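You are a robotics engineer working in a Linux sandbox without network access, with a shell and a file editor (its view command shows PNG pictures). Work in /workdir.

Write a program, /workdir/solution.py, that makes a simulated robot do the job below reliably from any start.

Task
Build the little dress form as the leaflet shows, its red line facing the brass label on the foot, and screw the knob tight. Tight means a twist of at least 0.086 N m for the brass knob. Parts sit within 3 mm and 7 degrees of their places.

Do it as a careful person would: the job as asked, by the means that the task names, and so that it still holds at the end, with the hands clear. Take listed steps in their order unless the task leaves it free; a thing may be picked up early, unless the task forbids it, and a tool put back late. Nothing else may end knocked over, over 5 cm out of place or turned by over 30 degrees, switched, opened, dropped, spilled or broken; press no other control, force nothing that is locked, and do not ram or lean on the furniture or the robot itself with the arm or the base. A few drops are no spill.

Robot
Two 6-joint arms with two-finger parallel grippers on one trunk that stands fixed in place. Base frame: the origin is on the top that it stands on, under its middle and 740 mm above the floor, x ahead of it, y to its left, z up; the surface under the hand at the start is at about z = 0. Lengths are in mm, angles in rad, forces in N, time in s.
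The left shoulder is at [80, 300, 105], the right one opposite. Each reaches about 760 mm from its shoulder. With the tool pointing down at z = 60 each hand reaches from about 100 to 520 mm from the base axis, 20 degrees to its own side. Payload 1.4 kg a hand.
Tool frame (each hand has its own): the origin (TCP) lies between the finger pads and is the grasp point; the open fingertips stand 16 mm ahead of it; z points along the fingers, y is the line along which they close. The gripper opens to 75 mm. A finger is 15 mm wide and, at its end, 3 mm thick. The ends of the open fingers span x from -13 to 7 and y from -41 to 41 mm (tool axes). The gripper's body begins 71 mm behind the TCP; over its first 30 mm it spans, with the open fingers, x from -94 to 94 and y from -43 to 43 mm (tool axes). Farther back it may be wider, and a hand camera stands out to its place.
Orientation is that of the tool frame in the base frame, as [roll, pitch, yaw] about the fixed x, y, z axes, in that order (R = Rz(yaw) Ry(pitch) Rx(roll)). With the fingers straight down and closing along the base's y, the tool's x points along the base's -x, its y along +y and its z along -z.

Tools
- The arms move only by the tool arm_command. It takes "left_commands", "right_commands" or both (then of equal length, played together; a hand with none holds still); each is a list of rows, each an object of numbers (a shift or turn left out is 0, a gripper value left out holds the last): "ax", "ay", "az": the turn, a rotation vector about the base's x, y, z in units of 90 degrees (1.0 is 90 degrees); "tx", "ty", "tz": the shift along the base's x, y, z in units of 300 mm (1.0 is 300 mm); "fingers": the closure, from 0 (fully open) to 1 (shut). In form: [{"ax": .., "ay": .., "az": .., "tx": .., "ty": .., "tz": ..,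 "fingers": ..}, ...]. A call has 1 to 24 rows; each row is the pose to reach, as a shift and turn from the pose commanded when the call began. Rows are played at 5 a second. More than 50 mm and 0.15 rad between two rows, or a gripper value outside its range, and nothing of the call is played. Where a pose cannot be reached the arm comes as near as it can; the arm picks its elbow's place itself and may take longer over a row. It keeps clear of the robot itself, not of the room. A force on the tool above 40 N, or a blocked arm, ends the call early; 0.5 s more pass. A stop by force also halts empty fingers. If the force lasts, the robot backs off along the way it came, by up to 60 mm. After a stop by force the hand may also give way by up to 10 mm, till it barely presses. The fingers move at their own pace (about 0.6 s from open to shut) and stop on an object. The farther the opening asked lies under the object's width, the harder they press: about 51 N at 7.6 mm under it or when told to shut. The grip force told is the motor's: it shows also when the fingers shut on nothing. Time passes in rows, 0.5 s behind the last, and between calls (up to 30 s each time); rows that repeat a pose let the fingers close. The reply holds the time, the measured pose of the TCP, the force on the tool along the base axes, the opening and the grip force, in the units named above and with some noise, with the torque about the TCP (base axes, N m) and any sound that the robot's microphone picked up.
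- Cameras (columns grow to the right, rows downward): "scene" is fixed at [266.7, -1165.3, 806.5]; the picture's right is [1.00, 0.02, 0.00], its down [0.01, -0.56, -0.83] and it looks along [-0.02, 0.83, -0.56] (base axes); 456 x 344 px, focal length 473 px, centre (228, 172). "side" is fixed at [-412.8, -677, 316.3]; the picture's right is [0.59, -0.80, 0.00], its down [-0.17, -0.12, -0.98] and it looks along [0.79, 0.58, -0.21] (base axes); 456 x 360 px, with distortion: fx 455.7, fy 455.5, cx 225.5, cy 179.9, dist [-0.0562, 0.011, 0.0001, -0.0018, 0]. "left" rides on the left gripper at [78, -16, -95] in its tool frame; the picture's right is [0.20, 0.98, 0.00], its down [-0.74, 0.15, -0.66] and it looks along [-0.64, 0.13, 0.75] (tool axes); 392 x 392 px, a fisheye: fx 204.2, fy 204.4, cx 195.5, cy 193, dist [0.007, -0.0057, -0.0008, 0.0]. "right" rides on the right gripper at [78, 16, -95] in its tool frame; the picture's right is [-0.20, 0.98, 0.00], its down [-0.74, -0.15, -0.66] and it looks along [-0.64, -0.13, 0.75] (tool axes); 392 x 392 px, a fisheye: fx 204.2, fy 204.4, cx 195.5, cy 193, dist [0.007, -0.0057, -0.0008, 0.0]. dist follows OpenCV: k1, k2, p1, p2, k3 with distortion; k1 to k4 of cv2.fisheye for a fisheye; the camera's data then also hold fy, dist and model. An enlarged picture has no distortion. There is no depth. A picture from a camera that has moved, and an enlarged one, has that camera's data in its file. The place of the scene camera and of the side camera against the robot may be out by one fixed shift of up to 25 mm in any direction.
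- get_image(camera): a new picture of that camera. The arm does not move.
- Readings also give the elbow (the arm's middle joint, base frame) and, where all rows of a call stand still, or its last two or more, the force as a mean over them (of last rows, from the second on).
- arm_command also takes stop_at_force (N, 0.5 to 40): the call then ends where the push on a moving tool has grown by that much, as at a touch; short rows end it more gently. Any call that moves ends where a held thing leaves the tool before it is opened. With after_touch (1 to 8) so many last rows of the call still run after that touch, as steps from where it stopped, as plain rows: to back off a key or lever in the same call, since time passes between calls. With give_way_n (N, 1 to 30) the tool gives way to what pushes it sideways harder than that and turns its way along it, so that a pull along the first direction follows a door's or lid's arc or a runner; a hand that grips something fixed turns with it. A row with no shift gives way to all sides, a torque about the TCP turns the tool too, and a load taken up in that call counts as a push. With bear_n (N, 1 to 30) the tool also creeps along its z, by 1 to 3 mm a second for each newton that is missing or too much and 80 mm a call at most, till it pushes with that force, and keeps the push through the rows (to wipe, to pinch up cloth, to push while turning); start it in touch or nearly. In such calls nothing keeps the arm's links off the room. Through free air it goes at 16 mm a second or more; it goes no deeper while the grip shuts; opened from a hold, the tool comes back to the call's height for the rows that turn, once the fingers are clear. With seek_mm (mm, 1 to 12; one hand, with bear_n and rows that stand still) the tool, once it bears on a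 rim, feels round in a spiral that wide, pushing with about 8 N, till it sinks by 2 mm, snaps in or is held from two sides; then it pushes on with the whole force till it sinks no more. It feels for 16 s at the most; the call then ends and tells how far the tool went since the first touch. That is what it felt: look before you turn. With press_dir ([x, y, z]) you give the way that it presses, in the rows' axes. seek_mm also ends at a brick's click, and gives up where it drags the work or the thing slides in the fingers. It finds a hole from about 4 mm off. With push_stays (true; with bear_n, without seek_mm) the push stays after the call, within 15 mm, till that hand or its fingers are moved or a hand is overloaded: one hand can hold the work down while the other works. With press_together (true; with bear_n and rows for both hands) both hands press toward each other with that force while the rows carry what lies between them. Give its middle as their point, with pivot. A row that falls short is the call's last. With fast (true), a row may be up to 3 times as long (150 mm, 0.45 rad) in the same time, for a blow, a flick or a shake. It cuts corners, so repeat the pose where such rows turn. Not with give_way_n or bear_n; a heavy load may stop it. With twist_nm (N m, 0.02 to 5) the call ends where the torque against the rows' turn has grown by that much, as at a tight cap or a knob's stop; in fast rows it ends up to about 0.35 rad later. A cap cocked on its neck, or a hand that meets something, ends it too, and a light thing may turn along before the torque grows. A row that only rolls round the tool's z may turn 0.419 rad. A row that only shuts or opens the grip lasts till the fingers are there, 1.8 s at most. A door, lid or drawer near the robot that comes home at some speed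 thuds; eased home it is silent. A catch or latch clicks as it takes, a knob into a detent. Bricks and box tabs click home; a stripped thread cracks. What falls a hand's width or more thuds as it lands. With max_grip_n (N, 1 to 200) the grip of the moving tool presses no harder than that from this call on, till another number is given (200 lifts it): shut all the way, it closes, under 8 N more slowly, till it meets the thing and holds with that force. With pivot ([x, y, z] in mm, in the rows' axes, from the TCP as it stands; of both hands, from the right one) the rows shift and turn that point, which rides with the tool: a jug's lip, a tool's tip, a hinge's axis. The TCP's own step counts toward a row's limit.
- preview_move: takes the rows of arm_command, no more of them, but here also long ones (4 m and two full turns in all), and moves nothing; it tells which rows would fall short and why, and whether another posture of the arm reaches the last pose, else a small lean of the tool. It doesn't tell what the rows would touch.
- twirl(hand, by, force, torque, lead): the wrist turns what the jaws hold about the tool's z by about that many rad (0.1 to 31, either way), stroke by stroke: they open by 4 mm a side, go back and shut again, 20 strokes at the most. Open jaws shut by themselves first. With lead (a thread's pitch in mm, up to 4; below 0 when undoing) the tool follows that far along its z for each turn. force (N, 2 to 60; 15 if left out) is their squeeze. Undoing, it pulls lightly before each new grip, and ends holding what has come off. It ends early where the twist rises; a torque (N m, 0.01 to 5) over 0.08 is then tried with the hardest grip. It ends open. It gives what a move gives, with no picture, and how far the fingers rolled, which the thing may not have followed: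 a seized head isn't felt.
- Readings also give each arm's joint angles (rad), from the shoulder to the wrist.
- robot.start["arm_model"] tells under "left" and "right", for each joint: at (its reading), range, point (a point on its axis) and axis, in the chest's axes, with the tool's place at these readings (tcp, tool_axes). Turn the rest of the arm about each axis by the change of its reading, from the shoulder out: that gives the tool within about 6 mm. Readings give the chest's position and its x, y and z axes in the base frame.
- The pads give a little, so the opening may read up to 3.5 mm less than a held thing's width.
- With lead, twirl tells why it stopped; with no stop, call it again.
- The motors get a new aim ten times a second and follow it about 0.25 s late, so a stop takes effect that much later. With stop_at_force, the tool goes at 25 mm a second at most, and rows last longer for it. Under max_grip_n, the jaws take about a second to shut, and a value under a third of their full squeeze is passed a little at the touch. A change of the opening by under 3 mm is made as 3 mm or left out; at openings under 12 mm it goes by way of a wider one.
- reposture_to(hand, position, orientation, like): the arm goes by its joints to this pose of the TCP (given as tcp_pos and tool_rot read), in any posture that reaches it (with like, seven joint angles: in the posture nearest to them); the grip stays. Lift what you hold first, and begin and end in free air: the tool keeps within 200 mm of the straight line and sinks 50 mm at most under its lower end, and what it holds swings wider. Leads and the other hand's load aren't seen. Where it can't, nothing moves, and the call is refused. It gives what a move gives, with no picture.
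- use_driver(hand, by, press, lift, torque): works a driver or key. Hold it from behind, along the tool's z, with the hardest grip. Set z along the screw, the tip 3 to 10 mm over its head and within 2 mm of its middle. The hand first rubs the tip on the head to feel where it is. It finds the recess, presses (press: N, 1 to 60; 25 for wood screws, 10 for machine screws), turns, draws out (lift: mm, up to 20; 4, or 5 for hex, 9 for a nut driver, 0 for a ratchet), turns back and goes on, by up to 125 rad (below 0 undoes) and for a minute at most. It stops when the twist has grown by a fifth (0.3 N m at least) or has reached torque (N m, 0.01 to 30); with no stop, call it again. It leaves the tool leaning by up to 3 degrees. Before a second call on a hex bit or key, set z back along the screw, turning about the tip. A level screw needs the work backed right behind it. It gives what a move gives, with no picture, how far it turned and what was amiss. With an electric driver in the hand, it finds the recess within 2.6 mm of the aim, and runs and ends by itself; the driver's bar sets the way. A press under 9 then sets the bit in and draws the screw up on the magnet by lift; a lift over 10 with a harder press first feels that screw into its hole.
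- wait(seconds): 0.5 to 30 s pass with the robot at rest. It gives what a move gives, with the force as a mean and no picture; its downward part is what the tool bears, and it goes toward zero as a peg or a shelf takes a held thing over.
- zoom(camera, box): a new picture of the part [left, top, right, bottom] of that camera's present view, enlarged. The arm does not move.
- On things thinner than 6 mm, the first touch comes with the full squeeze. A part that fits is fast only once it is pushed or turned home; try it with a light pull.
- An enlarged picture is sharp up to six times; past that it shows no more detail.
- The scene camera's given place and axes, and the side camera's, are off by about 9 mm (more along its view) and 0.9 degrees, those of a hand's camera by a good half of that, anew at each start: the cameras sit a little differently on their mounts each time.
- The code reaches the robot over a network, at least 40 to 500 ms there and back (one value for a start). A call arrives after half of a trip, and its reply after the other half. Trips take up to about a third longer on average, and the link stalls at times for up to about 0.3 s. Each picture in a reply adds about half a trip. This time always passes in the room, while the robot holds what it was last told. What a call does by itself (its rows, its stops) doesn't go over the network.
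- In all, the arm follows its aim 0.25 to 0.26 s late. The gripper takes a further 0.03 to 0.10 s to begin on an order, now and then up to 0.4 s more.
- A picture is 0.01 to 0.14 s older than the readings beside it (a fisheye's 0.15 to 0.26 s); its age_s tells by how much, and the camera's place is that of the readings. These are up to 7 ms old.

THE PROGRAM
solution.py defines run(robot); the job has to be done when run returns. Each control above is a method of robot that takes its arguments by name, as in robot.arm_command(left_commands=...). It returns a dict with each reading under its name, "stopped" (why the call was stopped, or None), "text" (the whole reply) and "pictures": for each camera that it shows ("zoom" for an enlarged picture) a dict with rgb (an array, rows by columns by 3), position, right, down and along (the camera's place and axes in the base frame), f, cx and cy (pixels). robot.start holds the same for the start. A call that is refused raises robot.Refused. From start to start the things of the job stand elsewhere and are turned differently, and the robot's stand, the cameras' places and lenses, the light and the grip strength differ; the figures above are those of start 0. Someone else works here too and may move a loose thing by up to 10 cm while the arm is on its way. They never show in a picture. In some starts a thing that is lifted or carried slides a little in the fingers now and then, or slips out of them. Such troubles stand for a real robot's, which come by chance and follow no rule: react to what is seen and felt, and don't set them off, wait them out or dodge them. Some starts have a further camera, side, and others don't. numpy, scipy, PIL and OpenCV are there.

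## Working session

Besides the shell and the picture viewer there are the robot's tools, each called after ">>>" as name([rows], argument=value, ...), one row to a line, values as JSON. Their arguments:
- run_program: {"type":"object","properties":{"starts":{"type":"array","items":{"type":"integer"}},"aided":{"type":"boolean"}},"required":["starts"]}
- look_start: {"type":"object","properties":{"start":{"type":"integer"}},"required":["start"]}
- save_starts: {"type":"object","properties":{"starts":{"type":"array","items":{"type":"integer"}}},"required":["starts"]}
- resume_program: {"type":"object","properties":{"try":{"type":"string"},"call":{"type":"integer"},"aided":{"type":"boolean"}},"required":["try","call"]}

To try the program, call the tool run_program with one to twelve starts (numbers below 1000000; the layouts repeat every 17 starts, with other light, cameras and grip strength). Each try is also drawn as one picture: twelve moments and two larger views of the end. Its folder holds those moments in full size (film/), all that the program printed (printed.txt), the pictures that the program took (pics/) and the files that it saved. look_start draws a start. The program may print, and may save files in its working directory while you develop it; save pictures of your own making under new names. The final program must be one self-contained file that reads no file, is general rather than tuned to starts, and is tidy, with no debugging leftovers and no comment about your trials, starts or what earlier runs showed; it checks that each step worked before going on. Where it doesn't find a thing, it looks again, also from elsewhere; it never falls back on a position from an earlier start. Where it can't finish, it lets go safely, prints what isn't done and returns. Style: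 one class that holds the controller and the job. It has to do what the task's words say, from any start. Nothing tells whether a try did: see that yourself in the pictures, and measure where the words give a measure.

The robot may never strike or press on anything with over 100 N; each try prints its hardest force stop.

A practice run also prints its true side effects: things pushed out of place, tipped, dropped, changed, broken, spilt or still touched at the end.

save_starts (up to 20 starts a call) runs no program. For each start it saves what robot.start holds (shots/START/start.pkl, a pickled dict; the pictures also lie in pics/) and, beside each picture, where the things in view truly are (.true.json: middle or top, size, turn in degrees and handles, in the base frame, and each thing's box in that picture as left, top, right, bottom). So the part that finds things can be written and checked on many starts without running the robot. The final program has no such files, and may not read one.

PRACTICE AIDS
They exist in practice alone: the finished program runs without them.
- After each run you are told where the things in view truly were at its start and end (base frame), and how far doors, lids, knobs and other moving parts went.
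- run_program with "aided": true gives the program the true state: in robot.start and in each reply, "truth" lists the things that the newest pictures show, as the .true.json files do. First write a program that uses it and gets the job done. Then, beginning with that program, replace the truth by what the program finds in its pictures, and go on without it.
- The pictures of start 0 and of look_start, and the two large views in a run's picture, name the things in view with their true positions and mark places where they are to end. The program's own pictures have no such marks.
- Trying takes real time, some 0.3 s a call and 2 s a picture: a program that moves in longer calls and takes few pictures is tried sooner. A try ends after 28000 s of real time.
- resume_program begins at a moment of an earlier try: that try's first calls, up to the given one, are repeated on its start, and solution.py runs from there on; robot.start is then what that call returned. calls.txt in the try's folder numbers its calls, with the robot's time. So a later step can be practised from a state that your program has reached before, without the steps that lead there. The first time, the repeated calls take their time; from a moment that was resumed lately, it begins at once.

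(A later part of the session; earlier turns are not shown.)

```bash
cd /workdir && cat src/d_core.py
```

```text
# ---------------------------------------------------------------- the controller and the job

class Unfinished(Exception):
    """The job cannot go on; the message tells why."""


def require(condition, trouble):
    if not condition:
        raise Unfinished(trouble)


class DressForm:
    """Holds the robot's controller and does the job with it."""

    def __init__(self, robot):
        self.robot = robot
        self.reading = robot.start
        self.shunned = False  # whether the robot fell short of the last rows, to keep clear of itself
        self.shapes = part_shapes()
        self.finger, self.palm = hand_shapes()
        self.random = np.random.default_rng(0)
        self.poses = {}  # in the base frame, or in the tool's frame while held
        self.holder = {}  # the hand that holds a part
        self.rested = {}  # where each part lay before it was last picked up
        self.hints = {}  # where to seek a lost part first
        self.upset = set()  # the parts that may have fallen over
        self.unread = set()  # the sections whose front is not certain yet
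        self.built = ['foot']  # the stack, from the bottom up
        self.cards = [(440, -900, 900)]  # (x of the front edge, lowest y, highest y) of what stands at the far side
        self.wall = 600  # y of the wall on the left
        self.slots = {name: slice(54 + 6 * i, 60 + 6 * i) for i, name in enumerate(ORDER)}
        self.cov = np.zeros((54 + 6 * len(ORDER),) * 2)
        self.arms = {}
        for i, hand in enumerate(SIDES):
            angles = self.read_angles(hand) - JOINT_PLAY
            self.arms[hand] = Record(errors=ARM_MEAN.copy(), slot=slice(27 * i, 27 * i + 27), angles=angles,
                                     goal=angles, aim=angles, heading=np.ones(6), table=None,
                                     lag=np.outer([-1, 1], JOINT_LAG + JOINT_PLAY))
            self.cov[self.arms[hand].slot, self.arms[hand].slot] = np.diag(ARM_SPREAD ** 2)
            # The readings are zeroed in the home posture: there the fingertips are where they are read.
            tool, jacobian = self.tool(hand)
            miss = (tool_at(hand, angles) - tool)[:3, 3] @ tool[:3, :3]
            self.update(jacobian[:3], np.eye(3), miss)

    # ------------------------------------------------------------ the belief

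    def tool(self, hand, camera=False):
        """Where a tool (or its camera) truly is, and how that depends on the filter's state."""
        arm = self.arms[hand]
        nudges = ARM_SPREAD * 1e-3
        errors = arm.errors + np.vstack([0 * nudges, np.diag(nudges)])
        frames = true_tool(hand, arm.angles, errors)
        if camera:
            frames = frames @ true_mount(hand, errors)
        jacobian = np.zeros((6, len(self.cov)))
        jacobian[:, arm.slot] = step_of(inverse(frames[0]) @ frames[1:]).T / nudges
        return frames[0], jacobian

    def part(self, name):
        """Where a part is in the base frame, and how that depends on the filter's state."""
        own = np.eye(len(self.cov))[self.slots[name]]
        if name not in self.holder:
            return self.poses[name], own
        tool, jacobian = self.tool(self.holder[name])
        return tool @ self.poses[name], own + adjoint(inverse(self.poses[name])) @ jacobian

    def update(self, jacobian, information, pull):
        """A Kalman step for a measurement in information form."""
        cross = self.cov @ jacobian.T
        gain = cross @ inverse(np.eye(len(pull)) + information @ jacobian @ cross)
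        change = gain @ pull
        self.cov -= gain @ information @ cross.T
        self.cov = (self.cov + self.cov.T) / 2
        for arm in self.arms.values():
            arm.errors += change[arm.slot]
        for name in self.poses:
            self.poses[name] = self.poses[name] @ pose(change[self.slots[name]])

    def believe(self, name, frame, spread, jacobian=None):
        """Sets a part's pose anew; with a jacobian it shares the errors of what it was derived from."""
        slot = self.slots[name]
        jacobian = np.zeros((6, len(self.cov))) if jacobian is None else jacobian
        rows = jacobian @ self.cov
        self.cov[slot], self.cov[:, slot] = rows, rows.T
        self.cov[slot, slot] = rows @ jacobian.T + np.diag(np.square(spread))
        self.poses[name] = frame

    def doubt(self, name, spread):
        """Allows for a shift of a part, which takes along those that are built on it."""
        root = np.zeros((len(self.cov), 6))
        for moved in self.built[self.built.index(name):] if name in self.built else [name]:
            root[self.slots[moved]] = adjoint(inverse(self.poses[moved]) @ self.poses[name]) * spread
        self.cov += root @ root.T

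    def angles_to(self, hand, tool):
        """The readings at which the tool truly has these poses."""
        errors = self.arms[hand].errors
        angles = angles_for(hand, inverse(stand_of(hand, errors)) @ tool @ inverse(pose(errors[WOBBLE])))
        return angles - bent_by(errors, angles - bent_by(errors, angles))

    # ------------------------------------------------------------ moving

    def read_angles(self, hand):
        """An arm's six joint angles, refined by the finer reading of its tool's pose."""
        tool = at(*self.reading[hand + '_tcp_pos'])
        tool[:3, :3] = Rotation.from_euler('xyz', self.reading[hand + '_tool_rot']).as_matrix()
        joints = np.array(self.reading[hand + '_joint angles'])[[0, 1, 3, 4, 5, 6]]
        return joints + np.nan_to_num(angles_for(hand, tool) - joints).clip(-0.005, 0.005) / 2

    def gap(self, hand):
        return self.reading[hand + '_finger_gap']

    def take_reading(self, reply):
        """Takes in a reply; the farther an arm has moved, the less is known of its passing errors."""
        self.reading = reply
        for hand, arm in self.arms.items():
            angles = self.read_angles(hand) - JOINT_PLAY * arm.heading
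            moved = np.abs(angles - arm.angles).max()
            arm.angles = angles
            if moved > 0:
                keep = 0.8 * np.exp(-moved / 0.3)
                index = np.arange(len(self.cov))[arm.slot][WOBBLE]
                arm.errors[WOBBLE] *= keep
                self.cov[index] *= keep
                self.cov[:, index] *= keep
                self.cov[index, index] += (1 - keep ** 2) * ARM_SPREAD[WOBBLE] ** 2

    def send(self, hand, aims, fingers=None, **options):
        """Plays joint aims as rows, one each; returns whether they all were reached."""
        arm = self.arms[hand]
        for first in range(0, len(aims), 21):
            start, frames = tool_at(hand, arm.aim), tool_at(hand, np.array(aims[first:first + 21]))
            steps = np.c_[(frames - start)[:, :3, 3] / 300, step_of(frames @ inverse(start))[:, 3:] / (90 * DEG)]
            rows = [dict(zip(('tx', 'ty', 'tz', 'ax', 'ay', 'az'), step.tolist())) for step in steps]
            if fingers is not None:
                for row in rows:
                    row['fingers'] = float(fingers)
            self.take_reading(self.robot.arm_command(**{hand + '_commands': rows}, **options))
            arm.aim = aims[first + len(rows) - 1]
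            self.shunned = any(words in self.reading['text'] for words in ('out of reach', 'leant on'))
            if self.shunned or self.reading['stopped']:
                for either in SIDES:
                    self.regain(either)
                return False
        return True

    def regain(self, hand):
        """Makes the arm's command known again, as it is lost when a call ends early."""
        arm = self.arms[hand]
        arm.aim = arm.goal = arm.angles.clip(JOINT_LOW + 0.01, JOINT_HIGH - 0.01)
        tool = tool_at(hand, arm.aim)
        try:
            self.take_reading(self.robot.reposture_to(
                hand=hand, position=tool[:3, 3].tolist(), like=np.insert(arm.aim, 2, 0).tolist(),
                orientation=Rotation.from_matrix(tool[:3, :3]).as_euler('xyz').tolist()))
        except self.robot.Refused:
            pass

    def follow(self, hand, path, pace=40.0, rest=1, learn=0.6, **options):
        """Moves through joint angles at `pace` mm a row, aiming ahead of each joint by its friction."""
        arm = self.arms[hand]
        begin, aims = arm.goal, [arm.aim]
        for goal in self.between(hand, [arm.goal, *path], pace)[1:]:
            arm.heading = np.where((arm.goal - goal) * arm.heading > 0.0015, -arm.heading, arm.heading)
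            arm.goal = np.where((goal - arm.goal) * arm.heading > 0, goal, arm.goal)
            aim = arm.goal + np.where(arm.heading > 0, arm.lag[1], arm.lag[0])
            aims.append(aim.clip(JOINT_LOW + 0.005, JOINT_HIGH - 0.005))
        aims = self.between(hand, aims, 47)[1:]
        if not self.send(hand, aims + aims[-1:] * rest, **options):
            return False
        if learn:
            miss = (arm.goal - arm.angles).clip(-0.012, 0.012)
            shared = min(0.6, np.abs(arm.goal - begin).max() / 0.4)
            arm.lag += learn * miss * np.where(np.outer([-1, 1], arm.heading) > 0, 1, shared)
            middle, width = arm.lag.mean(0), np.ptp(arm.lag, axis=0).clip(JOINT_LAG, 4 * JOINT_LAG)
            arm.lag = middle.clip(-0.03, 0.03) + np.outer([-0.5, 0.5], width)
            arm.goal = arm.goal - miss
        return True

    @staticmethod
    def between(hand, path, pace):
        """The path with enough joint angles put in for steps of at most `pace` mm."""
        dense = [path[0]]
        for a, b in zip(path, path[1:]):
            frames = tool_at(hand, np.linspace(a, b, 9))
            steps = step_of(inverse(frames[:-1]) @ frames[1:])
            length = 8 * np.linalg.norm(steps.reshape(-1, 2, 3) * [[1], [330]], axis=2).max()
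            dense += list(np.linspace(a, b, int(length / pace) + 2)[1:])
        return dense

    def line_to(self, hand, tool):
        """Joint angles along the straight way from where the tool is meant to be to that pose."""
        start = true_tool(hand, self.arms[hand].goal, self.arms[hand].errors)
        step = step_of(inverse(start) @ tool)
        count = int(max(np.linalg.norm(step[:3]) / 15, np.linalg.norm(step[3:]) / 0.08)) + 1
        return self.angles_to(hand, start @ pose(np.linspace(0 * step, step, count + 1)[1:]))

    def press(self, hand, direction, rows, force):
        """Lets the tool creep on, about 3 mm a row, till it pushes with that force; returns how far it went."""
        arm, start = self.arms[hand], self.tool(hand)[0]
        ends = tool_at(hand, self.angles_to(hand, at(*np.outer(direction, [0, 10])) @ start))[:, :3, 3]
        way = unit(ends[1] - ends[0])
        whole = self.send(hand, [arm.aim] * rows, bear_n=force, press_dir=way.tolist())
        went = (self.tool(hand)[0] - start)[:3, 3] @ direction
        if whole:
            arm.aim, arm.goal = angles_for(hand, at(*went * way) @ tool_at(hand, arm.aim)), arm.angles
        return went

    def set_jaws(self, hand, gap, force=200):
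        """Opens or closes the jaws to a gap, with a limit to their force."""
        rows = 3 if force > 100 else 7 if force > 8 else 14
        return self.send(hand, [self.arms[hand].aim] * rows, np.clip(1 - gap / OPEN_GAP, 0, 1), max_grip_n=force)

    # ------------------------------------------------------------ looking

    def picture(self, hand, points=None):
        """A picture from a hand's camera: all of its view, or enlarged around points in the base frame."""
        arm = self.arms[hand]
        if points is None:
            data = self.robot.get_image(camera=hand)['pictures'][hand]
        else:
            pixels = project(arm.lens, carry(inverse(self.tool(hand, True)[0]), points))
            low, high = pixels.min(0).clip(0, arm.lens.size), pixels.max(0).clip(0, arm.lens.size)
            half = np.clip((high - low).max() / 2 + 5, 33, 130)
            middle = ((low + high) / 2).clip(half, arm.lens.size - half)
            data = self.robot.zoom(camera=hand, box=[*(middle - half).tolist(), *(middle + half).tolist()])
            data = data['pictures']['zoom']
        return as_picture(data, arm.table)

    def blockers(self, hand, skip=None):
        """The solids that may hide things from a camera, each with its pose in the camera's frame."""
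        back = inverse(self.tool(hand, True)[0])
        found = [(self.finger, back @ self.tool(h)[0] @ at(y=side * self.gap(h) / 2) @ np.diag([1, side, 1, 1]), 1.2)
                 for h in SIDES for side in (1, -1)] + [(self.palm, back @ self.tool(h)[0], 1.2) for h in SIDES]
        skipped = [id(solid) for solid in self.shapes.get(skip, ())]
        for name in self.poses:
            frame = back @ self.part(name)[0]
            found += [(solid, frame, 0.3) for solid in self.shapes[name] if id(solid) not in skipped]
        return [(solid, inverse(frame), grow) for solid, frame, grow in found]

    @staticmethod
    def unblocked(points, blockers):
        """Which points in a camera's frame none of the solids hides."""
        free = points[:, 2] > 15
        for solid, back, grow in blockers:
            free &= ~hides(solid, back[:3, 3], carry(back, points), grow)
        return free

    def edges(self, name, frame, picture, blockers, count):
        """About `count` samples of a part's visible edges, for its pose in the camera's frame."""
        eye, solids = inverse(frame)[:3, 3], self.shapes[name]
        spacing = 9 * max(solid.radius for solid in solids) / np.linalg.norm(eye) / count
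        for _ in range(2):
            found = []
            for solid in solids:
                samples = edge_samples(solid, eye, max(spacing, 1.5 / picture.focal[0]))
                free = np.ones(len(samples['point']), bool)
                for other in solids:
                    if other is not solid:
                        free &= ~hides(other, eye, samples['point'])
                found.append({key: value[free] for key, value in samples.items()})
            found = {key: np.concatenate([f[key] for f in found]) for key in found[0]}
            seen = carry(frame, found['point'])
            free = shows(picture, project(picture, seen), 5)
            free[free] = self.unblocked(seen[free], blockers)
            if not 2 < free.sum() < count / 2:
                break
            spacing *= max(0.2, free.sum() / count)
        if free.sum() < 12:
            return None
        edges = Record(**{key: value[free] for key, value in found.items()}, share=free.mean())
        edges.pixel = project(picture, seen[free])
        slopes = np.stack([project(picture, seen[free] + 0.01 * axis) - edges.pixel for axis in frame[:3, :3].T], -1)
        normal = unit((slopes @ edges.along[..., None])[..., 0])[:, ::-1] * [1, -1]
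        gradient = (normal[:, None] @ slopes)[:, 0] * 100
        sign = np.where((gradient * edges.outward).sum(1) < 0, -1, 1)[:, None]
        edges.normal = normal * sign
        edges.jacobian = np.c_[gradient, np.cross(edges.point, gradient)] * sign
        return edges

    def search(self, name, frame, cov, picture, blockers, tries=600):
        """The likeliest change of a part's pose by its colours alone, with its score from 0 to 1."""
        edges = self.edges(name, frame, picture, blockers, 70)
        if edges is None:
            return np.zeros(6), 0.0
        size = np.ptp(edges.pixel, axis=0).max()
        values, vectors = np.linalg.eigh(cov)
        root = vectors * np.sqrt(values.clip(0))
        mean, scatter = np.zeros(6), 1.3 * np.eye(6)
        for width in (0.09, 0.05, 0.03):
            draws = mean + self.random.normal(size=(tries, 6)) @ scatter
            draws[0] = mean
            pixels = project(picture, carry(frame @ pose(draws @ root.T), edges.point)).swapaxes(0, 1)
            step = max(1.3, width * size) * edges.normal[:, None]
            inside, outside = sample(picture.colour, pixels - step), sample(picture.colour, pixels + step)
            beyond = np.where((edges.outer < 0)[:, None], 1 - likeness(outside, edges.inner),
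                              likeness(outside, edges.outer))
            scores = (likeness(inside, edges.inner) * (0.3 + 0.7 * beyond)).mean(0)
            best = np.argsort(0.002 * (draws ** 2).sum(1) - scores)[:max(8, tries // 30)]
            mean = draws[best[0]]
            scatter = np.linalg.cholesky(np.cov(draws[best].T) * 0.7 + 1e-6 * np.eye(6)).T
        return root @ mean, scores[best[0]]

    def match(self, name, frame, cov, picture, blockers, change):
        """Fits a part's edges to a picture, starting from a change of its pose."""
        scale = 1.0 if picture.lens is None else 0.6
        for reach, blur in ((9, 3.5), (5, 1.8), (4, 1.1)):
            edges = self.edges(name, frame @ pose(change), picture, blockers, 260)
            if edges is None:
                return None
            offsets, scores = find_edges(picture, edges, max(3, int(reach * scale)))
            blur, start, rows = max(0.8, blur * scale), change, np.arange(len(offsets))
            for _ in range(4):
                moved = edges.jacobian @ (change - start)
                weights = scores * np.exp(-0.5 * ((offsets - moved[:, None]) / blur) ** 2)
                best = weights.argmax(1)
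                trust = weights[rows, best] / (weights.sum(1) + 0.08)
                weighted = edges.jacobian.T * trust / (2 * blur ** 2)
                information = weighted @ edges.jacobian
                pull = weighted @ (offsets[rows, best] + edges.jacobian @ start)
                change = cov @ np.linalg.solve(np.eye(6) + information @ cov, pull)
        sight = unit(edges.point.mean(0) - inverse(frame)[:3, 3])
        size = np.linalg.norm(edges.pixel.std(0) / picture.focal)
        return Record(change=change, information=information, pull=pull, edges=edges, trust=trust,
                      quality=(trust > 0.4).mean(), share=edges.share, depth=np.r_[sight, 0, 0, 0] * SIZE_SPREAD / size)

    def in_view(self, name, hand):
        """A part's pose in a camera's frame, and how that depends on the filter's state."""
        (camera, of_camera), (part, of_part) = self.tool(hand, True), self.part(name)
        frame = inverse(camera) @ part
        return frame, of_part - adjoint(inverse(frame)) @ of_camera

    def leeway(self, name):
        """How far a part may have been shifted unnoticed."""
        if name in self.holder:
            return 4 * IN_JAWS
        return ON_STACK if name in self.built[1:] else on_table(self.poses[name], 4, 0.08)

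    def measure(self, name, hand, picture, least=0.55, fine=False, shape=None):
        """Measures a part in a picture: True if it is there, False if not, and None if it is hidden.

        A fine measurement does not reckon with an unnoticed shift, and `shape` may name a piece of the part.
        """
        frame, jacobian = self.in_view(name, hand)
        shape = shape or name
        cov, blockers = jacobian @ self.cov @ jacobian.T, self.blockers(hand, shape)
        edges = self.edges(shape, frame, picture, blockers, 70)
        if edges is None:
            return None
        unsure = np.sqrt(np.median(((edges.jacobian @ cov) * edges.jacobian).sum(1)))
        if shape == name and edges.share < (0.2 if unsure > 3 else 0.05):
            return None

        def best_fit(cov, searches):
            starts = [np.zeros(6)] + [self.search(shape, frame, cov, picture, blockers)[0] for _ in range(searches)]
            fits = [self.match(shape, frame, cov, picture, blockers, start) for start in starts]
            return max(filter(None, fits), key=lambda fit: fit.quality, default=Record(quality=0))

        fit = best_fit(cov, int(unsure > 1.2))
        if fit.quality < 0.85 and edges.share > 0.15 and not fine:
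            shifted = best_fit(cov + np.diag(self.leeway(name) ** 2), 2)
            if shifted.quality > max(fit.quality + 0.13, least + 0.15):
                self.doubt(name, self.leeway(name))
                fit = shifted
        if fit.quality < least:
            return False if edges.share > 0.25 else None
        self.absorb(fit, jacobian)
        return True

    def absorb(self, fit, jacobian):
        """Takes a fit into the filter, allowing for the errors of the shape models."""
        soften = inverse(np.eye(6) + fit.information @ (np.diag(SHAPE_SPREAD ** 2) + np.outer(fit.depth, fit.depth)))
        self.update(jacobian, soften @ fit.information, soften @ fit.pull)

    def look_at(self, hand, names, points=None, fine=False):
        """Measures parts in one enlarged picture, which shows these points or else the whole parts."""
        if points is None:
            points = np.vstack([self.corners(name) for name in names])
        picture = self.picture(hand, points)
        return [self.measure(name, hand, picture, fine=fine) for name in names]

    def corners(self, name, margin=4):
        """The corners of a box around a part, in the base frame."""
        points = np.vstack([solid.points for solid in self.shapes[name]])
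        box = np.meshgrid(*zip(points.min(0) - margin, points.max(0) + margin))
        return carry(self.part(name)[0], np.stack(box, -1).reshape(-1, 3))
```

```bash
cd /workdir && cat src/e_plan.py
```

```text
    # ------------------------------------------------------------ finding free ways

    @staticmethod
    def other(hand):
        return 'left' if hand == 'right' else 'right'

    def joint_room(self, hand, angles):
        """How far the joints are from their ends, and the elbow from being stretched.

        Where the arm truly reaches farther than it reads, it is stretched sooner and its readings go astray.
        """
        x, y, z = self.arms[hand].errors[STAND][:3]
        bearing, lean = -SIDES[hand] * angles[..., 0], angles[..., 1] + angles[..., 2] / 2 - 0.12
        farther = (x * np.cos(bearing) + y * np.sin(bearing)) * np.sin(lean) + z * np.cos(lean)
        bend = angles[..., 2] - 0.3 - np.sqrt(np.maximum(farther, 0) / 60)
        room = np.minimum(angles - JOINT_LOW, JOINT_HIGH - angles).min(-1)
        return np.nan_to_num(np.minimum(room, 0.3 * bend), nan=-9)

    def true_angles(self, hand, angles):
        """The angles that the joints truly have at these readings."""
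        true = angles_for(hand, true_tool(hand, angles, self.arms[hand].errors))
        return np.where(np.isnan(true), angles, true)

    def balls(self, hand, angles, gap=OPEN_GAP, loaded=True):
        """Where the balls of an arm, and of what it holds, truly are at these readings."""
        load = [np.c_[carry(self.poses[name], balls[:, :3]), balls[:, 3]] for name, holder in self.holder.items()
                if holder == hand and loaded for balls in map(filling, self.shapes[name])]
        return arm_balls(hand, self.true_angles(hand, angles), gap, load)

    def clearance(self, hand, angles, gap=OPEN_GAP, near=None, moved=None, partner=None):
        """How far an arm stays from everything, for (n, 6) readings.

        `near` lists parts that the fingers are about to work on: they may then come close to those and
        to the table.  `moved` is a part to leave out, and `partner` the other arm's posture.
        """
        other = self.other(hand)
        partner = self.arms[other].angles if partner is None else partner
        read, radii = arm_balls(hand, angles, gap)  # the robot guards itself by its readings
        least = np.min([ball_gaps(read[:, WRIST:], radii[WRIST:], BODY_BALLS[:, :3], BODY_BALLS[:, 3]),
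                        ball_gaps(read[:, HAND:], radii[HAND:], read[:, 2:6], radii[2:6]),
                        ball_gaps(read[:, 4:], radii[4:], *arm_balls(other, partner, OPEN_GAP)),
                        200 * (0.45 - np.abs(self.true_angles(hand, angles) - angles).max(-1))], 0)
        middles, radii = self.balls(hand, angles, gap, near is None)
        middles, radii = middles[:, 4:], radii[4:]
        least = np.min([least, ball_gaps(middles, radii, *self.balls(other, partner)) - 8,
                        ball_gaps(middles, radii, BODY_BALLS[:, :3], BODY_BALLS[:, 3])], 0)
        allowed = np.zeros(len(radii))
        if near is not None:
            allowed[-2 * len(FINGER_BALLS):] = 12
        floor = 90 if self.missing() and self.tool(hand)[0][2, 3] > 140 else 0
        gaps = np.minimum(middles[..., 2] + allowed - floor, self.wall - middles[..., 1])
        for front, low, high in self.cards:
            ahead = np.maximum(0.94 * (front - middles[..., 0]) + 0.34 * middles[..., 2], middles[..., 2] - 275)
            aside = np.abs(middles[..., 1] - (low + high) / 2) - (high - low) / 2
            gaps = np.minimum(gaps, corner_distance(ahead, aside) + allowed)
        for name, frame in self.poses.items():
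            if name == moved or name in self.holder:
                continue
            close = ((middles - frame[:3, 3]) ** 2).sum(-1) < 170 ** 2
            local = carry(inverse(frame), middles[close])
            distance = np.min([distance_to(solid, local) for solid in self.shapes[name]], 0)
            if near is not None and name in near:
                distance += np.broadcast_to(allowed, close.shape)[close]
            elif near is None and name in self.built:
                distance -= 8  # the stack topples at a touch
            gaps[close] = np.minimum(gaps[close], distance)
        return np.minimum(least, (gaps - radii).min(-1))

    def route(self, hand, goal, margin):
        """Joint angles that lead to the goal through free air with that margin, or None."""
        start, gap = self.arms[hand].goal, self.gap(hand)
        ends = self.clearance(hand, np.array([start, goal]), gap)

        def free(a, b):
            """Whether the straight ways from the postures a to b are free; near the ends they may be tight."""
            way = a[..., None, :] + np.linspace(0, 1, 22)[:, None] * (b - a)[..., None, :]
            needed = np.min([end - 1.5 + 25 * np.linalg.norm(way - angles, axis=-1)
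                             for end, angles in zip(ends, (start, goal))], 0).clip(max=margin)
            return (self.clearance(hand, way.reshape(-1, 6), gap).reshape(needed.shape) > needed).all(-1)

        if free(start, goal):
            return [goal]
        for spread in (0.15, 0.3, 0.5, 0.8):
            share = self.random.choice([0, 0.2, 0.5, 0.8, 1], (90, 1))
            detours = spread * (self.random.normal(size=(90, 6)) - [0, 0.7, 0.5, 0, 0, 0])
            stops = start + share * (goal - start) + detours
            stops = stops[self.joint_room(hand, stops) > 0.03]
            stops = stops[self.clearance(hand, stops, gap) > margin]
            if not len(stops):
                continue
            first, last = stops[free(start, stops)], stops[free(stops, goal)]
            ways = sorted(([a, b, goal] for a in first for b in last),
                          key=lambda way: np.linalg.norm(np.diff([start] + way, axis=0), axis=1).sum())
            for way in ways[:25]:
                if free(way[0], way[1]):
                    return way
        return None

    def move(self, hand, goal, pace=40.0):
        """Moves through free air to these readings, by a wider way if the robot shuns the first; true on arrival."""
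        other = self.other(hand)
        if self.joint_room(hand, goal) < 0.01 or ball_gaps(
                *self.balls(hand, goal, self.gap(hand)), *self.balls(other, self.arms[other].angles)) < 0:
            return False
        for margin in (16, 40):
            way = self.route(hand, goal, margin)
            if way is None:
                return False
            if self.follow(hand, way, pace, rest=2):
                if np.linalg.norm((tool_at(hand, self.arms[hand].angles) - tool_at(hand, goal))[:3, 3]) < 25:
                    return True
                self.regain(hand)
            if not self.shunned:
                return False
        return False

    def rise(self, hand, tool):
        """Moves to a pose, raised over all that stands on the table if the arm reaches that high with ease."""
        goals = self.angles_to(hand, at(z=np.maximum(0, np.array([150, 115, 0]) - tool[2, 3])) @ tool)
        return any(self.move(hand, goal) for goal in goals[self.joint_room(hand, goals) > [0.03, 0.03, 0]])

    def travel(self, hand, goal):
        """Moves to these readings; a low tool goes up first if it has far to go."""
        tool = self.tool(hand)[0]
        if tool[2, 3] < 130 and np.linalg.norm((tool_at(hand, goal) - tool)[:2, 3]) > 70:
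            self.rise(hand, tool)
        return self.move(hand, goal)

    def approach(self, hand, tool):
        """Travels to a pose from high above it, after a look whether anything has been moved."""
        if self.tool(hand)[0][2, 3] < 130:
            self.rise(hand, self.tool(hand)[0])
        return (self.rise(hand, tool) and self.review(hand, self.picture(hand))
                and self.move(hand, self.angles_to(hand, tool), 22))

    def glide(self, hand, tool, pace=15.0, **options):
        """Moves the tool straight to a pose nearby."""
        way = self.line_to(hand, tool)
        return self.joint_room(hand, way).min() > 0.005 and self.follow(hand, way, pace, **options)

    def park(self, hand):
        """Takes an arm out of the way; if the other one bars its way, that one goes first."""
        def parks(which):
            return np.abs(self.arms[which].goal - PARKED).max() < 0.01 or self.travel(which, PARKED)

        return any(parks(which) and which == hand for which in (hand, self.other(hand), hand))

    def settle(self, hand, tool, learn):
        """Comes down onto a pose with every joint arriving from one side, which makes friction repeatable."""
        goal, above = self.angles_to(hand, at(z=[0, 6]) @ tool)
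        heading = np.where(np.abs(goal - above) > 0.001, np.sign(goal - above), self.arms[hand].heading)
        back = goal - heading * np.maximum(np.abs(goal - above), 0.009)
        return self.joint_room(hand, goal) > 0.005 and self.follow(hand, [back, back, goal], 6, learn=learn)

    def rate(self, hand, tools, lifts, gaps, curl=None, **options):
        """From 0 to 1: how well an arm can take these tool poses, each withdrawn by each of the lifts.

        Poses that leave no margin at all score no more than LAST_RESORT.
        """
        angles = self.angles_to(hand, withdrawn(tools[..., None, :, :], np.array(lifts), curl))
        score = np.interp(self.joint_room(hand, angles).min(-1), [0.014, 0.03, 0.18], [0, LAST_RESORT, 1])
        gaps = np.broadcast_to(gaps, score.shape)
        for gap in np.unique(gaps):
            for i in range(len(lifts)):
                able = np.argwhere((score > 0) & (gaps == gap))
                for first in range(0, len(able), 400):
                    some = tuple(able[first:first + 400].T)
                    free = self.clearance(hand, angles[some][:, i], gap, partner=PARKED, **options)
                    score[some] = np.minimum(score[some], np.interp(free, [-5, 1, 11], [0, LAST_RESORT, 1]))
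        return score * (1 - 0.05 * np.nan_to_num(np.abs(angles[..., 0, 4:] - JOINT_ZERO[4:]).sum(-1)))

    def take_view(self, hand, points, slopes, distances, prefer):
        """Brings a hand's camera to where it has a free sight of all the points; false if there is no such place.

        It looks down and stands off within the limits `slopes` and `distances`.  `prefer` scores (n, 3) unit
        directions toward the camera.
        """
        arm, other = self.arms[hand], self.other(hand)
        limits = np.array([(-np.pi, np.pi), np.radians(slopes), distances, (-2, 2), (-0.6, 0.6), (0, 0.35)])
        bearing, slope, distance, roll, aside, raised = self.random.uniform(*limits.T, (20000, 6)).T
        sights = at(*points.mean(0)) @ pointing(bearing, 90 * DEG - slope) @ at(z=-distance, yaw=roll)
        eyes = sights @ at(roll=aside, pitch=raised)
        tools = eyes @ at(*np.negative(CAMERA_MOUNT[hand][:3]))
        angles = self.angles_to(hand, tools)
        score = (prefer(-sights[:, :3, 2]) - distance / 500 - 0.15 * np.abs(aside) - 0.05 * np.abs(roll)
                 - 0.04 * np.abs(np.nan_to_num(angles) - arm.goal).max(1))
        able = np.flatnonzero(self.joint_room(hand, angles) > 0.06)
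        shown = shows(arm.lens, project(arm.lens, carry(inverse(tools[able] @ pose(CAMERA_MOUNT[hand])), points)), 15)
        seen = carry(inverse(eyes[able]), points)
        able = able[(shown & (seen[..., 0] > -0.5 * seen[..., 2])).all(1)]  # the fingers hide what lies lower
        able = able[np.argsort(-score[able])]
        beside = self.balls(other, self.arms[other].angles, loaded=False)
        middles, radii = (part[:-2 * len(FINGER_BALLS)] for part in beside)
        for point in points:
            line = eyes[able, None, :3, 3] + np.linspace(0, 0.85, 12)[:, None] * (point - eyes[able, None, :3, 3])
            able = able[ball_gaps(line, np.linspace(0, 10, 12), middles, radii) > 0]
        for first in range(0, len(able), 150):
            some = able[first:first + 150]
            free = self.clearance(hand, angles[some]) > 22
            if free.any() and self.travel(hand, angles[some[free.argmax()]]):
                return True
        return False

    # ------------------------------------------------------------ choosing grasps

    @staticmethod
    def grasps(name):
        """The ways to grip a part: the tool's poses in its frame, the widths, and how good they are for placing it."""
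        z, y, width = GRIP[name]
        tilts = np.arange(-177, 181, 3 if name in ROUND else 6)
        heights = np.interp(np.abs(tilts), [70, 110], [z, z if name == 'knob' else HEIGHT[name] - z])
        yaws = [0] if name in ROUND else [0, 180]
        holds = [(z, y, width, yaw, tilt, 1) for yaw in yaws for z, tilt in zip(heights, tilts)]
        if name == 'shoulder':
            holds += [(55, 0, 5.5, yaw, tilt, 0.55) for yaw in range(0, 360, 30) for tilt in range(-45, 112, 6)]
        elif name in KEYED:
            holds += [(HEIGHT[name] + 11.5, 0, 21.9 if yaw % 180 else 11.9, yaw, tilt, 0.7)
                      for yaw in range(0, 360, 90) for tilt in range(-51, 88, 6)]
        z, y, widths, yaw, tilt, worth = np.array(holds, float).T
        worth *= np.select([tilt < -45, tilt > 85], [0.55, 0.7], 1)
        worth *= 1 - 0.002 * np.abs(tilt - (70 if name == 'knob' else 33))
        tools = at(y=y, z=z) @ pointing(yaw * DEG, tilt * DEG)
        back = (tilt > -55) & (tilt < -25)  # with the very tips, for a part that is hard to reach
        short = np.where(z > HEIGHT[name], 10 * (widths > 6), 0).clip(5)
        tips = (at(short * np.cos(yaw * DEG), short * np.sin(yaw * DEG)) @ tools)[back]
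        tools, widths, worth = np.vstack([tools, tips]), np.r_[widths, widths[back]], np.r_[worth, worth[back] / 4]
        if name in KEYED:  # by top and underside, beside the tenon: for one that lies on its side
            choices = np.meshgrid([-20, 20], [-8, 8], np.arange(0, 121, 15) * DEG, [-1, 1])
            x, y, turn, roll = np.reshape(choices, (4, -1))
            yaw = np.arctan2(-y * np.sin(turn), -x * 0.4 * np.cos(turn))
            flat = at(x, y, HEIGHT[name] / 2) @ pointing(yaw, 90 * DEG) @ at(yaw=roll * 90 * DEG)
            tools, widths, worth = np.vstack([tools, flat]), np.r_[widths, 0 * x + HEIGHT[name]], np.r_[worth, 0 * x]
        return Record(tools=tools @ at(z=-9), widths=widths, worth=worth)

    @staticmethod
    def spins(name, frame):
        """The turns about its own axis that leave a part the same, and the jaws level."""
        if name not in ROUND:
            return np.array([0, np.pi] if name == 'plate' else [0])
        if abs(frame[2, 2]) < 0.8:
            return np.arctan2(frame[2, 1], frame[2, 0]) + np.array([0, np.pi])
        return np.arange(0, 360, 15) * DEG

    def seat(self, name):
        """Where a part belongs, with the height of its peg's tip above that."""
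        peg = PEG[name]
        height = sum(HEIGHT[n] for n in ORDER[ORDER.index(peg):ORDER.index(name)])
        return self.poses[peg] @ at(z=height), PEG_TIP[peg] - height

    def rate_grasps(self, hand, name, frames, tools, widths, on_stack=False):
        """For each of (n, 4, 4) places of a part and each grasp: the score and the best spin."""
        spins = self.spins(name, frames[0])
        lifts = [0, self.seat(name)[1] + ARRIVAL[-1]] if on_stack else [0, HOVER / 2, HOVER]
        curl = None if on_stack else curl_for(name, frames[0])
        score = self.rate(hand, frames[:, None, None] @ at(yaw=spins)[:, None] @ tools, lifts, opening(widths),
                          curl, near=self.built[-2:] + [PEG[name]], moved=name)
        return score.max(1), spins[score.argmax(1)]

    def rate_placing(self, hand, name):
        """The score of each grasp for setting a part on the stack; none is of use before its turn."""
        grasps = self.grasps(name)
        if name != ORDER[len(self.built)]:
            return 0 * grasps.worth
        return self.rate_grasps(hand, name, self.seat(name)[0][None], grasps.tools, grasps.widths, True)[0][0]

    def room_at(self, name, spots):
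        """How far spots are from the other parts on the table."""
        return np.min([distance_to(self.shapes[n][0], carry(inverse(frame), np.atleast_2d(spots)))
                       for n, frame in self.poses.items() if n != name and n not in self.holder], 0)

    def free_places(self, name, lying=False):
        """Poses in which a part may be set down on the table, the roomiest first."""
        spots = np.stack(np.meshgrid(np.arange(210, 451, 30), np.arange(-450, 451, 30), 15), -1).reshape(-1, 3)
        room = np.minimum(self.room_at(name, spots), 90 - np.hypot(spots[:, 0] - 330, spots[:, 1] / 3) / 10)
        chosen = []
        for i in np.argsort(-room):
            if room[i] > 58 and len(chosen) < 8 and all(np.linalg.norm(spots[i] - spot) > 85 for spot in chosen):
                chosen.append(spots[i])
        rests = resting_poses(name, self.shapes[name], TIPS[name][0] * lying)
        return np.array([at(*spot[:2]) @ rest for spot in chosen for rest in rests]).reshape(-1, 4, 4)

    def plan(self, name):
        """The best next carry of a part: to the stack, to a place from where that is possible, or to the other hand.

        A part whose turn has not come can only go to a free place.
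        """
        grasps, frame, due = self.grasps(name), self.poses[name], name == ORDER[len(self.built)]
        take, give, plans = {}, {hand: self.rate_placing(hand, name) for hand in SIDES}, []

        def propose(way, score, hand, k, place=np.eye(4)):
            spin = at(yaw=take[hand][1][0, k])
            plans.append(Record(name=name, way=way, score=score, hand=hand, grip=spin @ grasps.tools[k],
                                width=grasps.widths[k], place=place @ inverse(spin)))

        for hand in SIDES:
            take[hand] = self.rate_grasps(hand, name, frame[None], grasps.tools, grasps.widths)
            score = np.minimum(take[hand][0][0], give[hand]) * grasps.worth
            propose('stack', score.max(), hand, score.argmax())
            score = take[hand][0][0] * np.where(np.isin(grasps.widths, [GRIP[name][2], HEIGHT[name]]), 1, 0.3)
            propose('hand', due * (0.03 + 0.07 * give[self.other(hand)].max()) * score.max(), hand, score.argmax())
        places = self.free_places(name, name == 'knob' and tilt_of(frame) > 0.5)
        direct = max(plan.score for plan in plans if plan.way == 'stack')
        if direct < 0.5 and len(places):
            def through(hand, ends):
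                """The score of each place with the best grasp that also suits the other end of the way."""
                ks = np.flatnonzero(ends > 0)
                ks = ks[np.argsort(-ends[ks] * grasps.worth[ks])][:40]
                if not len(ks):
                    return np.zeros((3, len(places)))
                score, turns = self.rate_grasps(hand, name, places, grasps.tools[ks], grasps.widths[ks])
                score = np.minimum(score, ends[ks]) * grasps.worth[ks]
                best = score.argmax(1)
                return score.max(1), ks[best], turns[range(len(places)), best]

            onward = np.max([through(hand, give[hand])[0] for hand in SIDES], 0) if due else 1
            for hand in SIDES:
                first, ks, turns = through(hand, take[hand][0][0])
                score = 0.75 * np.minimum(first, onward) ** 0.8 * np.maximum(first, onward) ** 0.2
                score *= onward > 1.3 * direct
                i = score.argmax()
                propose('table', score[i], hand, int(ks[i]), places[i] @ at(yaw=turns[i]))
        best = max(plans, key=lambda plan: plan.score)
        return best if best.score > 0 else None

    def second_grasps(self, name):
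        """The grasps of a held part that leave room between the hands.

        Those that suit the stack are worth most, and next those with which it can be set down upright.
        """
        giver, grasps = self.holder[name], self.grasps(name)
        spins = self.spins(name, np.eye(4))
        grips = (at(yaw=spins)[:, None] @ grasps.tools).reshape(-1, 4, 4)
        widths, room = np.tile(grasps.widths, len(spins)), np.full(len(grips), 9.0)
        for width in np.unique(widths):
            some, held = widths == width, self.gap(giver)
            for gaps, back in (((opening(width), held), 20), ((opening(width), held), 0), ((width, opening(held)), 0),
                               ((width, held), 0)):
                taking, giving = map(hand_balls, (self.other(giver), giver), gaps)
                radii = [balls[:, 3] + 8 * (balls[:, 3] > 11) for balls in (taking, giving)]
                middles = carry(self.poses[name] @ grips[some] @ at(z=-back), taking[:, :3])
                room[some] = np.minimum(room[some], ball_gaps(middles, radii[0], giving[:, :3], radii[1]))
        onward = np.tile(self.rate_placing(self.other(giver), name) * grasps.worth, len(spins))
        worth = room * np.maximum(4 * onward, np.where(tilt_of(grips) > 140 * DEG, 1, 0.1))
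        return grips[room > 2], widths[room > 2], worth[room > 2], onward[room > 2] > 0.1

    def meeting(self, name):
        """Where and how the free hand can best take a held part in the air, or None."""
        giver, (grips, widths, worth, onward) = self.holder[name], self.second_grasps(name)
        taker = self.other(giver)
        limits = np.array([(230, 420), (-200, 200), (150, 340), (-2.2, 0.6), (0.2, 2.2), (-np.pi, np.pi)])
        x, y, z, yaw, tilt, roll = self.random.uniform(*limits.T, (6000, 6)).T
        offers = at(x, y, z) @ pointing(yaw * SIDES[giver], tilt) @ at(yaw=roll)
        offers = offers[np.hypot(*(offers[:, :2, 3] - self.poses['foot'][:2, 3]).T) > 130]
        offers = offers[self.rate(giver, offers, [-15, 0, 35], OPEN_GAP, curl=0) > 0.6][:400]
        ks = np.argsort(-worth * self.random.uniform(size=len(worth)))[:100]
        tools = (offers @ self.poses[name])[:, None] @ grips[ks]
        scores = self.rate(taker, tools, [0, 70], OPEN_GAP, curl=0).clip(max=0.7) * worth[ks]
        scores *= 600 - offers[:, 2:3, 3]  # the lower, the shorter a fall
        for i, j in np.argwhere(scores > 0)[np.argsort(-scores[scores > 0])]:
            offer = self.angles_to(giver, offers[i])
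            links = [part[:WRIST] for part in self.balls(giver, offer)]
            if ball_gaps(*self.balls(taker, self.angles_to(taker, tools[i, j])), *links) > 20:
                return Record(offer=offer, grip=grips[ks[j]], width=widths[ks[j]], onward=onward[ks[j]])
        return None
```

```bash
cd /workdir && W=170 ./lg 73 124 | grep -n -i "knob" | head -40; cat dev/trace.py | head -120
```

```text
207:  1046 plan knob #750 [ 468.69 -301.69   10.69] right tilt 99 w 22 score 0.64 stack False
208:  1046 pick knob #750
211:  1068 put_on knob #763
218:  1095 plan knob #784 [439.35 -37.15 287.34] left tilt 69 w 22 score 0.99 stack False
219:  1095 pick knob #784
222:  1115 put_on knob #797
226:  1122  align FAILED knob
227:  1126 put_aside knob #808
229:  1130  set_down knob #809
231:  1144 plan knob #818 [330.   102.6   10.71] left tilt 108 w 22 score 0.61 stack False
232:  1144 pick knob #818
234:  1152  TRUE knob  [330.   102.6   10.71] ([343.0, 88.0, 11.0], -178.0, 'tilt', 103)
235:  1152  lose knob #825
236:  1152 pick FAILED knob
238:  1168 plan knob #834 [334.07 101.15  13.7 ] left tilt 123 w 22 score 0.51 table [317.4 270. ]
239:  1168 pick knob #834
241:  1186  TRUE knob  [333.87 101.97  13.07] ([343.0, 88.0, 11.0], -178.0, 'tilt', 103)
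242:  1186  lose knob #843
243:  1186  confirm FAILED left knob
244:  1186 pick FAILED knob
247:  1227 plan knob #872 [334.6  102.28  10.71] left tilt 108 w 22 score 0.63 stack False
248:  1227 pick knob #872
249:  1240  TRUE knob  [334.16 102.7   10.7 ] ([343.0, 88.0, 11.0], -178.0, 'tilt', 103)
250:  1240  lose knob #881
251:  1240  confirm FAILED left knob
252:  1240 pick FAILED knob
253:  1249 plan knob #886 [332.62  99.27  13.23] left tilt 120 w 22 score 0.51 table [317.4 270. ]
254:  1249 pick knob #886
255:  1263  TRUE knob  [333.48 100.08  13.48] ([343.0, 88.0, 11.0], -178.0, 'tilt', 103)
256:  1263  lose knob #895
257:  1263  confirm FAILED left knob
258:  1263 pick FAILED knob
260:  1316 plan knob #924 [334.34 101.26  10.95] left tilt 123 w 22 score 0.51 table [317.4 270. ]
261:  1316 pick knob #924
262:  1327  TRUE knob  [334.97 101.16  11.58] ([343.0, 88.0, 11.0], -178.0, 'tilt', 103)
263:  1327  lose knob #931
264:  1327  confirm FAILED left knob
265:  1327 pick FAILED knob
267:  1343 plan knob #943 [333.46 101.42  10.71] left tilt 108 w 22 score 0.64 stack False
268:  1343 pick knob #943

import time
LOG=open('log.txt','w',buffering=1)
VIEWS=open('views.pkl','wb')
def log(*a): print(*a,file=LOG)
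class Counted:
    def __init__(s,robot): s._r=robot;s.truth={};s.calls=0;s.start=robot.start;s.Refused=robot.Refused
    def __getattr__(s,k):
        def f(**a):
            s.calls+=1;r=getattr(s._r,k)(**a)
            if k in('zoom','get_image'): s.truth.update({short(t['name']):t for t in r.get('truth') or []})
            return r
        return f
SKIP=('send','take_reading','settle','robot','reading','last','fits','tried','shapes','finger','palm','line','views','older','used')
class Traced(DressForm):
    def __init__(s,robot):
        super().__init__(Counted(robot))
        if 'STATE' in globals():
            import base64,zlib
            s.robot.calls,d=pickle.loads(zlib.decompress(base64.b64decode(STATE)));s.__dict__.update(d);s.upset|=set(s.rested)
    def mark(s):
        import zlib
        open('state%d.pkl'%s.robot.calls,'wb').write(zlib.compress(pickle.dumps((s.robot.calls,{k:v for k,v in s.__dict__.items() if k not in SKIP}))));return '#%d'%s.robot.calls
    depth=0;shots=0;keep=True;fits=[];last=None;line=[]
    def say(s,*a):
        s.flush();log('%6.0f'%s.reading['clock'],' '*s.depth+' '.join(str(x) for x in a))
    def flush(s,keep=0):
        if s.last is not None: s.last.fits,s.last.line=s.fits,s.line;s.older=s.older+[s.last]
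        s.last=None;s.fits=[];s.line=[]
        while len(s.older)>keep:
            p=s.older[0];s.older=s.older[1:]
            if s.keep: cv2.imwrite('p%03d.jpg'%p.shot,drawn(p,p.fits)[...,::-1],[1,88])
            log('      ',' '*s.depth+'p%03d'%p.shot,' '.join(p.line))
    older=[]
    def picture(s,hand,points=None):
        s.flush(1);s.shots+=1;s.last=super().picture(hand,points);s.last.shot=s.shots;s.last.call=s.robot.calls;s.line=[hand[0]];return s.last
    def match(s,*a):
        f=super().match(*a);s.tried.append(f);return f
    tried=[];record=True
    def measure(s,name,hand,picture,least=0.55,fine=False,shape=None):
        shape=shape if shape!=name else None;s.tried=[];s.used=None;s.jumped=False
        if s.record:
            frame,J=s.in_view(name,hand);ids={id(x):(n,i) for n,v in s.shapes.items() for i,x in enumerate(v) if n!='stud'};ids[id(s.finger)]='finger';ids[id(s.palm)]='palm'
            rec=(picture.call,name,shape,hand,name in s.holder,frame,J@s.cov@J.T,[(ids[id(x)],b.astype(np.float32),g) for x,b,g in s.blockers(hand,shape or name)],s.arms[hand].table,s.leeway(name))
        s.inside=True;r=super().measure(name,hand,picture,least,fine,shape);s.inside=False
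        f=s.used or max([f for f in s.tried if f],key=lambda f:f.quality,default=None)
        if f and s.record and picture.lens is None: pickle.dump(rec+(f.quality,f.change),VIEWS);VIEWS.flush()
        if f:
            if picture is s.last: s.fits=[g for g in s.fits if getattr(g,'name',0)!=name]+[f]
            else: picture.fits=[g for g in picture.fits if getattr(g,'name',0)!=name]+[f]
            f.name=name;(s.line if picture is s.last else picture.line).append('%s%s %.2f'%({True:'~' if s.jumped else '',False:'!',None:'?'}[r],(shape or name)[:4],f.quality))
        return r
    inside=False
    def doubt(s,name,spread):
        s.jumped=s.inside;super().doubt(name,spread)
    def absorb(s,fit,J):
        s.used=fit;super().absorb(fit,J)
    def take_reading(s,reply):
        super().take_reading(reply)
        if reply.get('stopped'): s.say('STOPPED',reply['stopped'])
        if 'out of reach' in reply['text']: s.say('OUT OF REACH')
        if 'leant' in reply['text']: s.say('LEANT')
        for l in reply['text'].split('\n'):
            if 'sound' in l.lower() or 'heard' in l.lower(): s.say('SOUND',l[:150])
    def rel(s,name):
        return (step_of(inverse(s.seat(name)[0])@s.part(name)[0]@at(yaw=0 if name not in ROUND+('plate',) else -np.round(yaw_of(inverse(s.seat(name)[0])@s.part(name)[0])/(15*DEG))*15*DEG))*[1,1,1,57.3,57.3,57.3])
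    def watch(s,name,hands):
        r=super().watch(name,hands);t=s.robot.truth;e=''
        if name in KEYED[1:] and name in t and PEG[name] in t: e='yawerr %s %.0f'%(name,(s.rel(name)[5]-t[name]['yaw']+t[PEG[name]]['yaw']+90)%180-90)
        s.say('watch',r,s.rel(name),'F',s.reading[hands[0]+'_contact_force'],e);return r
    def seek_on_stack(s,name,hands):
        super().seek_on_stack(name,hands);s.say('seated',name in s.poses and s.seated(name),name in s.poses and s.rel(name))
    def set_jaws(s,hand,gap,force=200):
        r=super().set_jaws(hand,gap,force)
        if force<100: s.say('gap',s.gap(hand),s.reading[hand+'_finger_force'])
        return r
    def press(s,hand,*a,**k):
        r=super().press(hand,*a,**k);n=[n for n in s.holder if s.holder[n]==hand];s.say('press',a[1:],k or '','%.1f'%r,n and 'foot' in s.poses and s.rel(n[0]),'F',s.reading[hand+'_contact_force']);return r
    def glide(s,hand,tool,pace=15.,**k):
        r=super().glide(hand,tool,pace,**k);n=[n for n in s.holder if s.holder[n]==hand]
        if pace==3 or not r: s.say('glide',r,n and 'foot' in s.poses and s.rel(n[0]),'F',s.reading[hand+'_contact_force'])
        return r
    def plan(s,name):
        m=s.mark();p=super().plan(name)
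        s.say('plan',name,m,s.poses[name][:3,3],p and '%s tilt %d w %.0f score %.2f'%(p.hand,180-tilt_of(p.grip)/DEG,p.width,p.score),p and p.way,p and p.way=='table' and p.place[:2,3]);return p
def traced(name,always):
    f=getattr(DressForm,name)
    def g(s,*a,**k):
        if always: s.say(name,*[x for x in a if isinstance(x,str)],s.mark());s.depth+=1
        r=f(s,*a,**k)
        if always: s.depth-=1
        if r is False or (r is None and name in('viewpoint','route')): s.say(name,'FAILED',*[x for x in a if isinstance(x,str)])
        return r
    setattr(Traced,name,g)
for n in 'pick set_down put_on lose survey screw hand_over put_aside examine'.split():
    if hasattr(DressForm,n): traced(n,True)
for n in 'move settle align lower still_held take_view route confirm'.split():
    if hasattr(DressForm,n): traced(n,False)
def logged(name,fmt):
    f=getattr(DressForm,name)
    def g(s,*a,**k):
        r=f(s,*a,**k);x=fmt(s,r,a,k)
        if x: s.say(name,*x)
        return r
    setattr(Traced,name,g)
logged('knob_gap',lambda s,r,a,k:['%.2f'%r,s.poses['knob'][:3,3],(s.tool(a[0])[0]@at(z=9)-s.poses['knob'])[:3,3]])
def true_offsets(s):
    t=s.robot.truth
    if not all(n in t for n in KEYED+['foot','knob']): return ''
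    F=at(*t['foot']['centre'],yaw=t['foot']['yaw']*DEG);o=[]
    for n in KEYED:
        P=np.vstack([x.points for x in s.shapes[n]]);o.append((inverse(F)@at(*t[n]['centre'],yaw=t[n]['yaw']*DEG)@at(y=-(P[:,1].min()+P[:,1].max())/2))[:2,3])
    return 'knob %d true %s max %.1f yaws %s'%((t['knob']['yaw']-t['shoulder']['yaw'])%360,o[-1],np.hypot(*np.array(o).T).max(),[int((t[n]['yaw']-t['foot']['yaw']+(90 if n=='plate' else 180))%(180 if n=='plate' else 360)-(90 if n=='plate' else 180)) for n in KEYED])
logged('inspect',lambda s,r,a,k:['twists',np.round(r[1]/DEG,1),r[0][-1],'max %.1f'%np.hypot(*r[0].T).max(),true_offsets(s)])
def _swing(s,hand,tools,pace=30,**k):
    r=DressForm.swing(s,hand,tools,pace,**k)
    if k.get('learn')==0.3: s.tq=s.tq+['%d'%(s.reading[hand+'_wrist_torque'][2]*100)+'!'*(not r)];s.ff=s.reading[hand+'_contact_force']
    elif s.tq: s.say('stroke',' '.join(s.tq),'F',s.ff);s.tq=[]
    return r
Traced.swing=_swing;Traced.tq=[]
```

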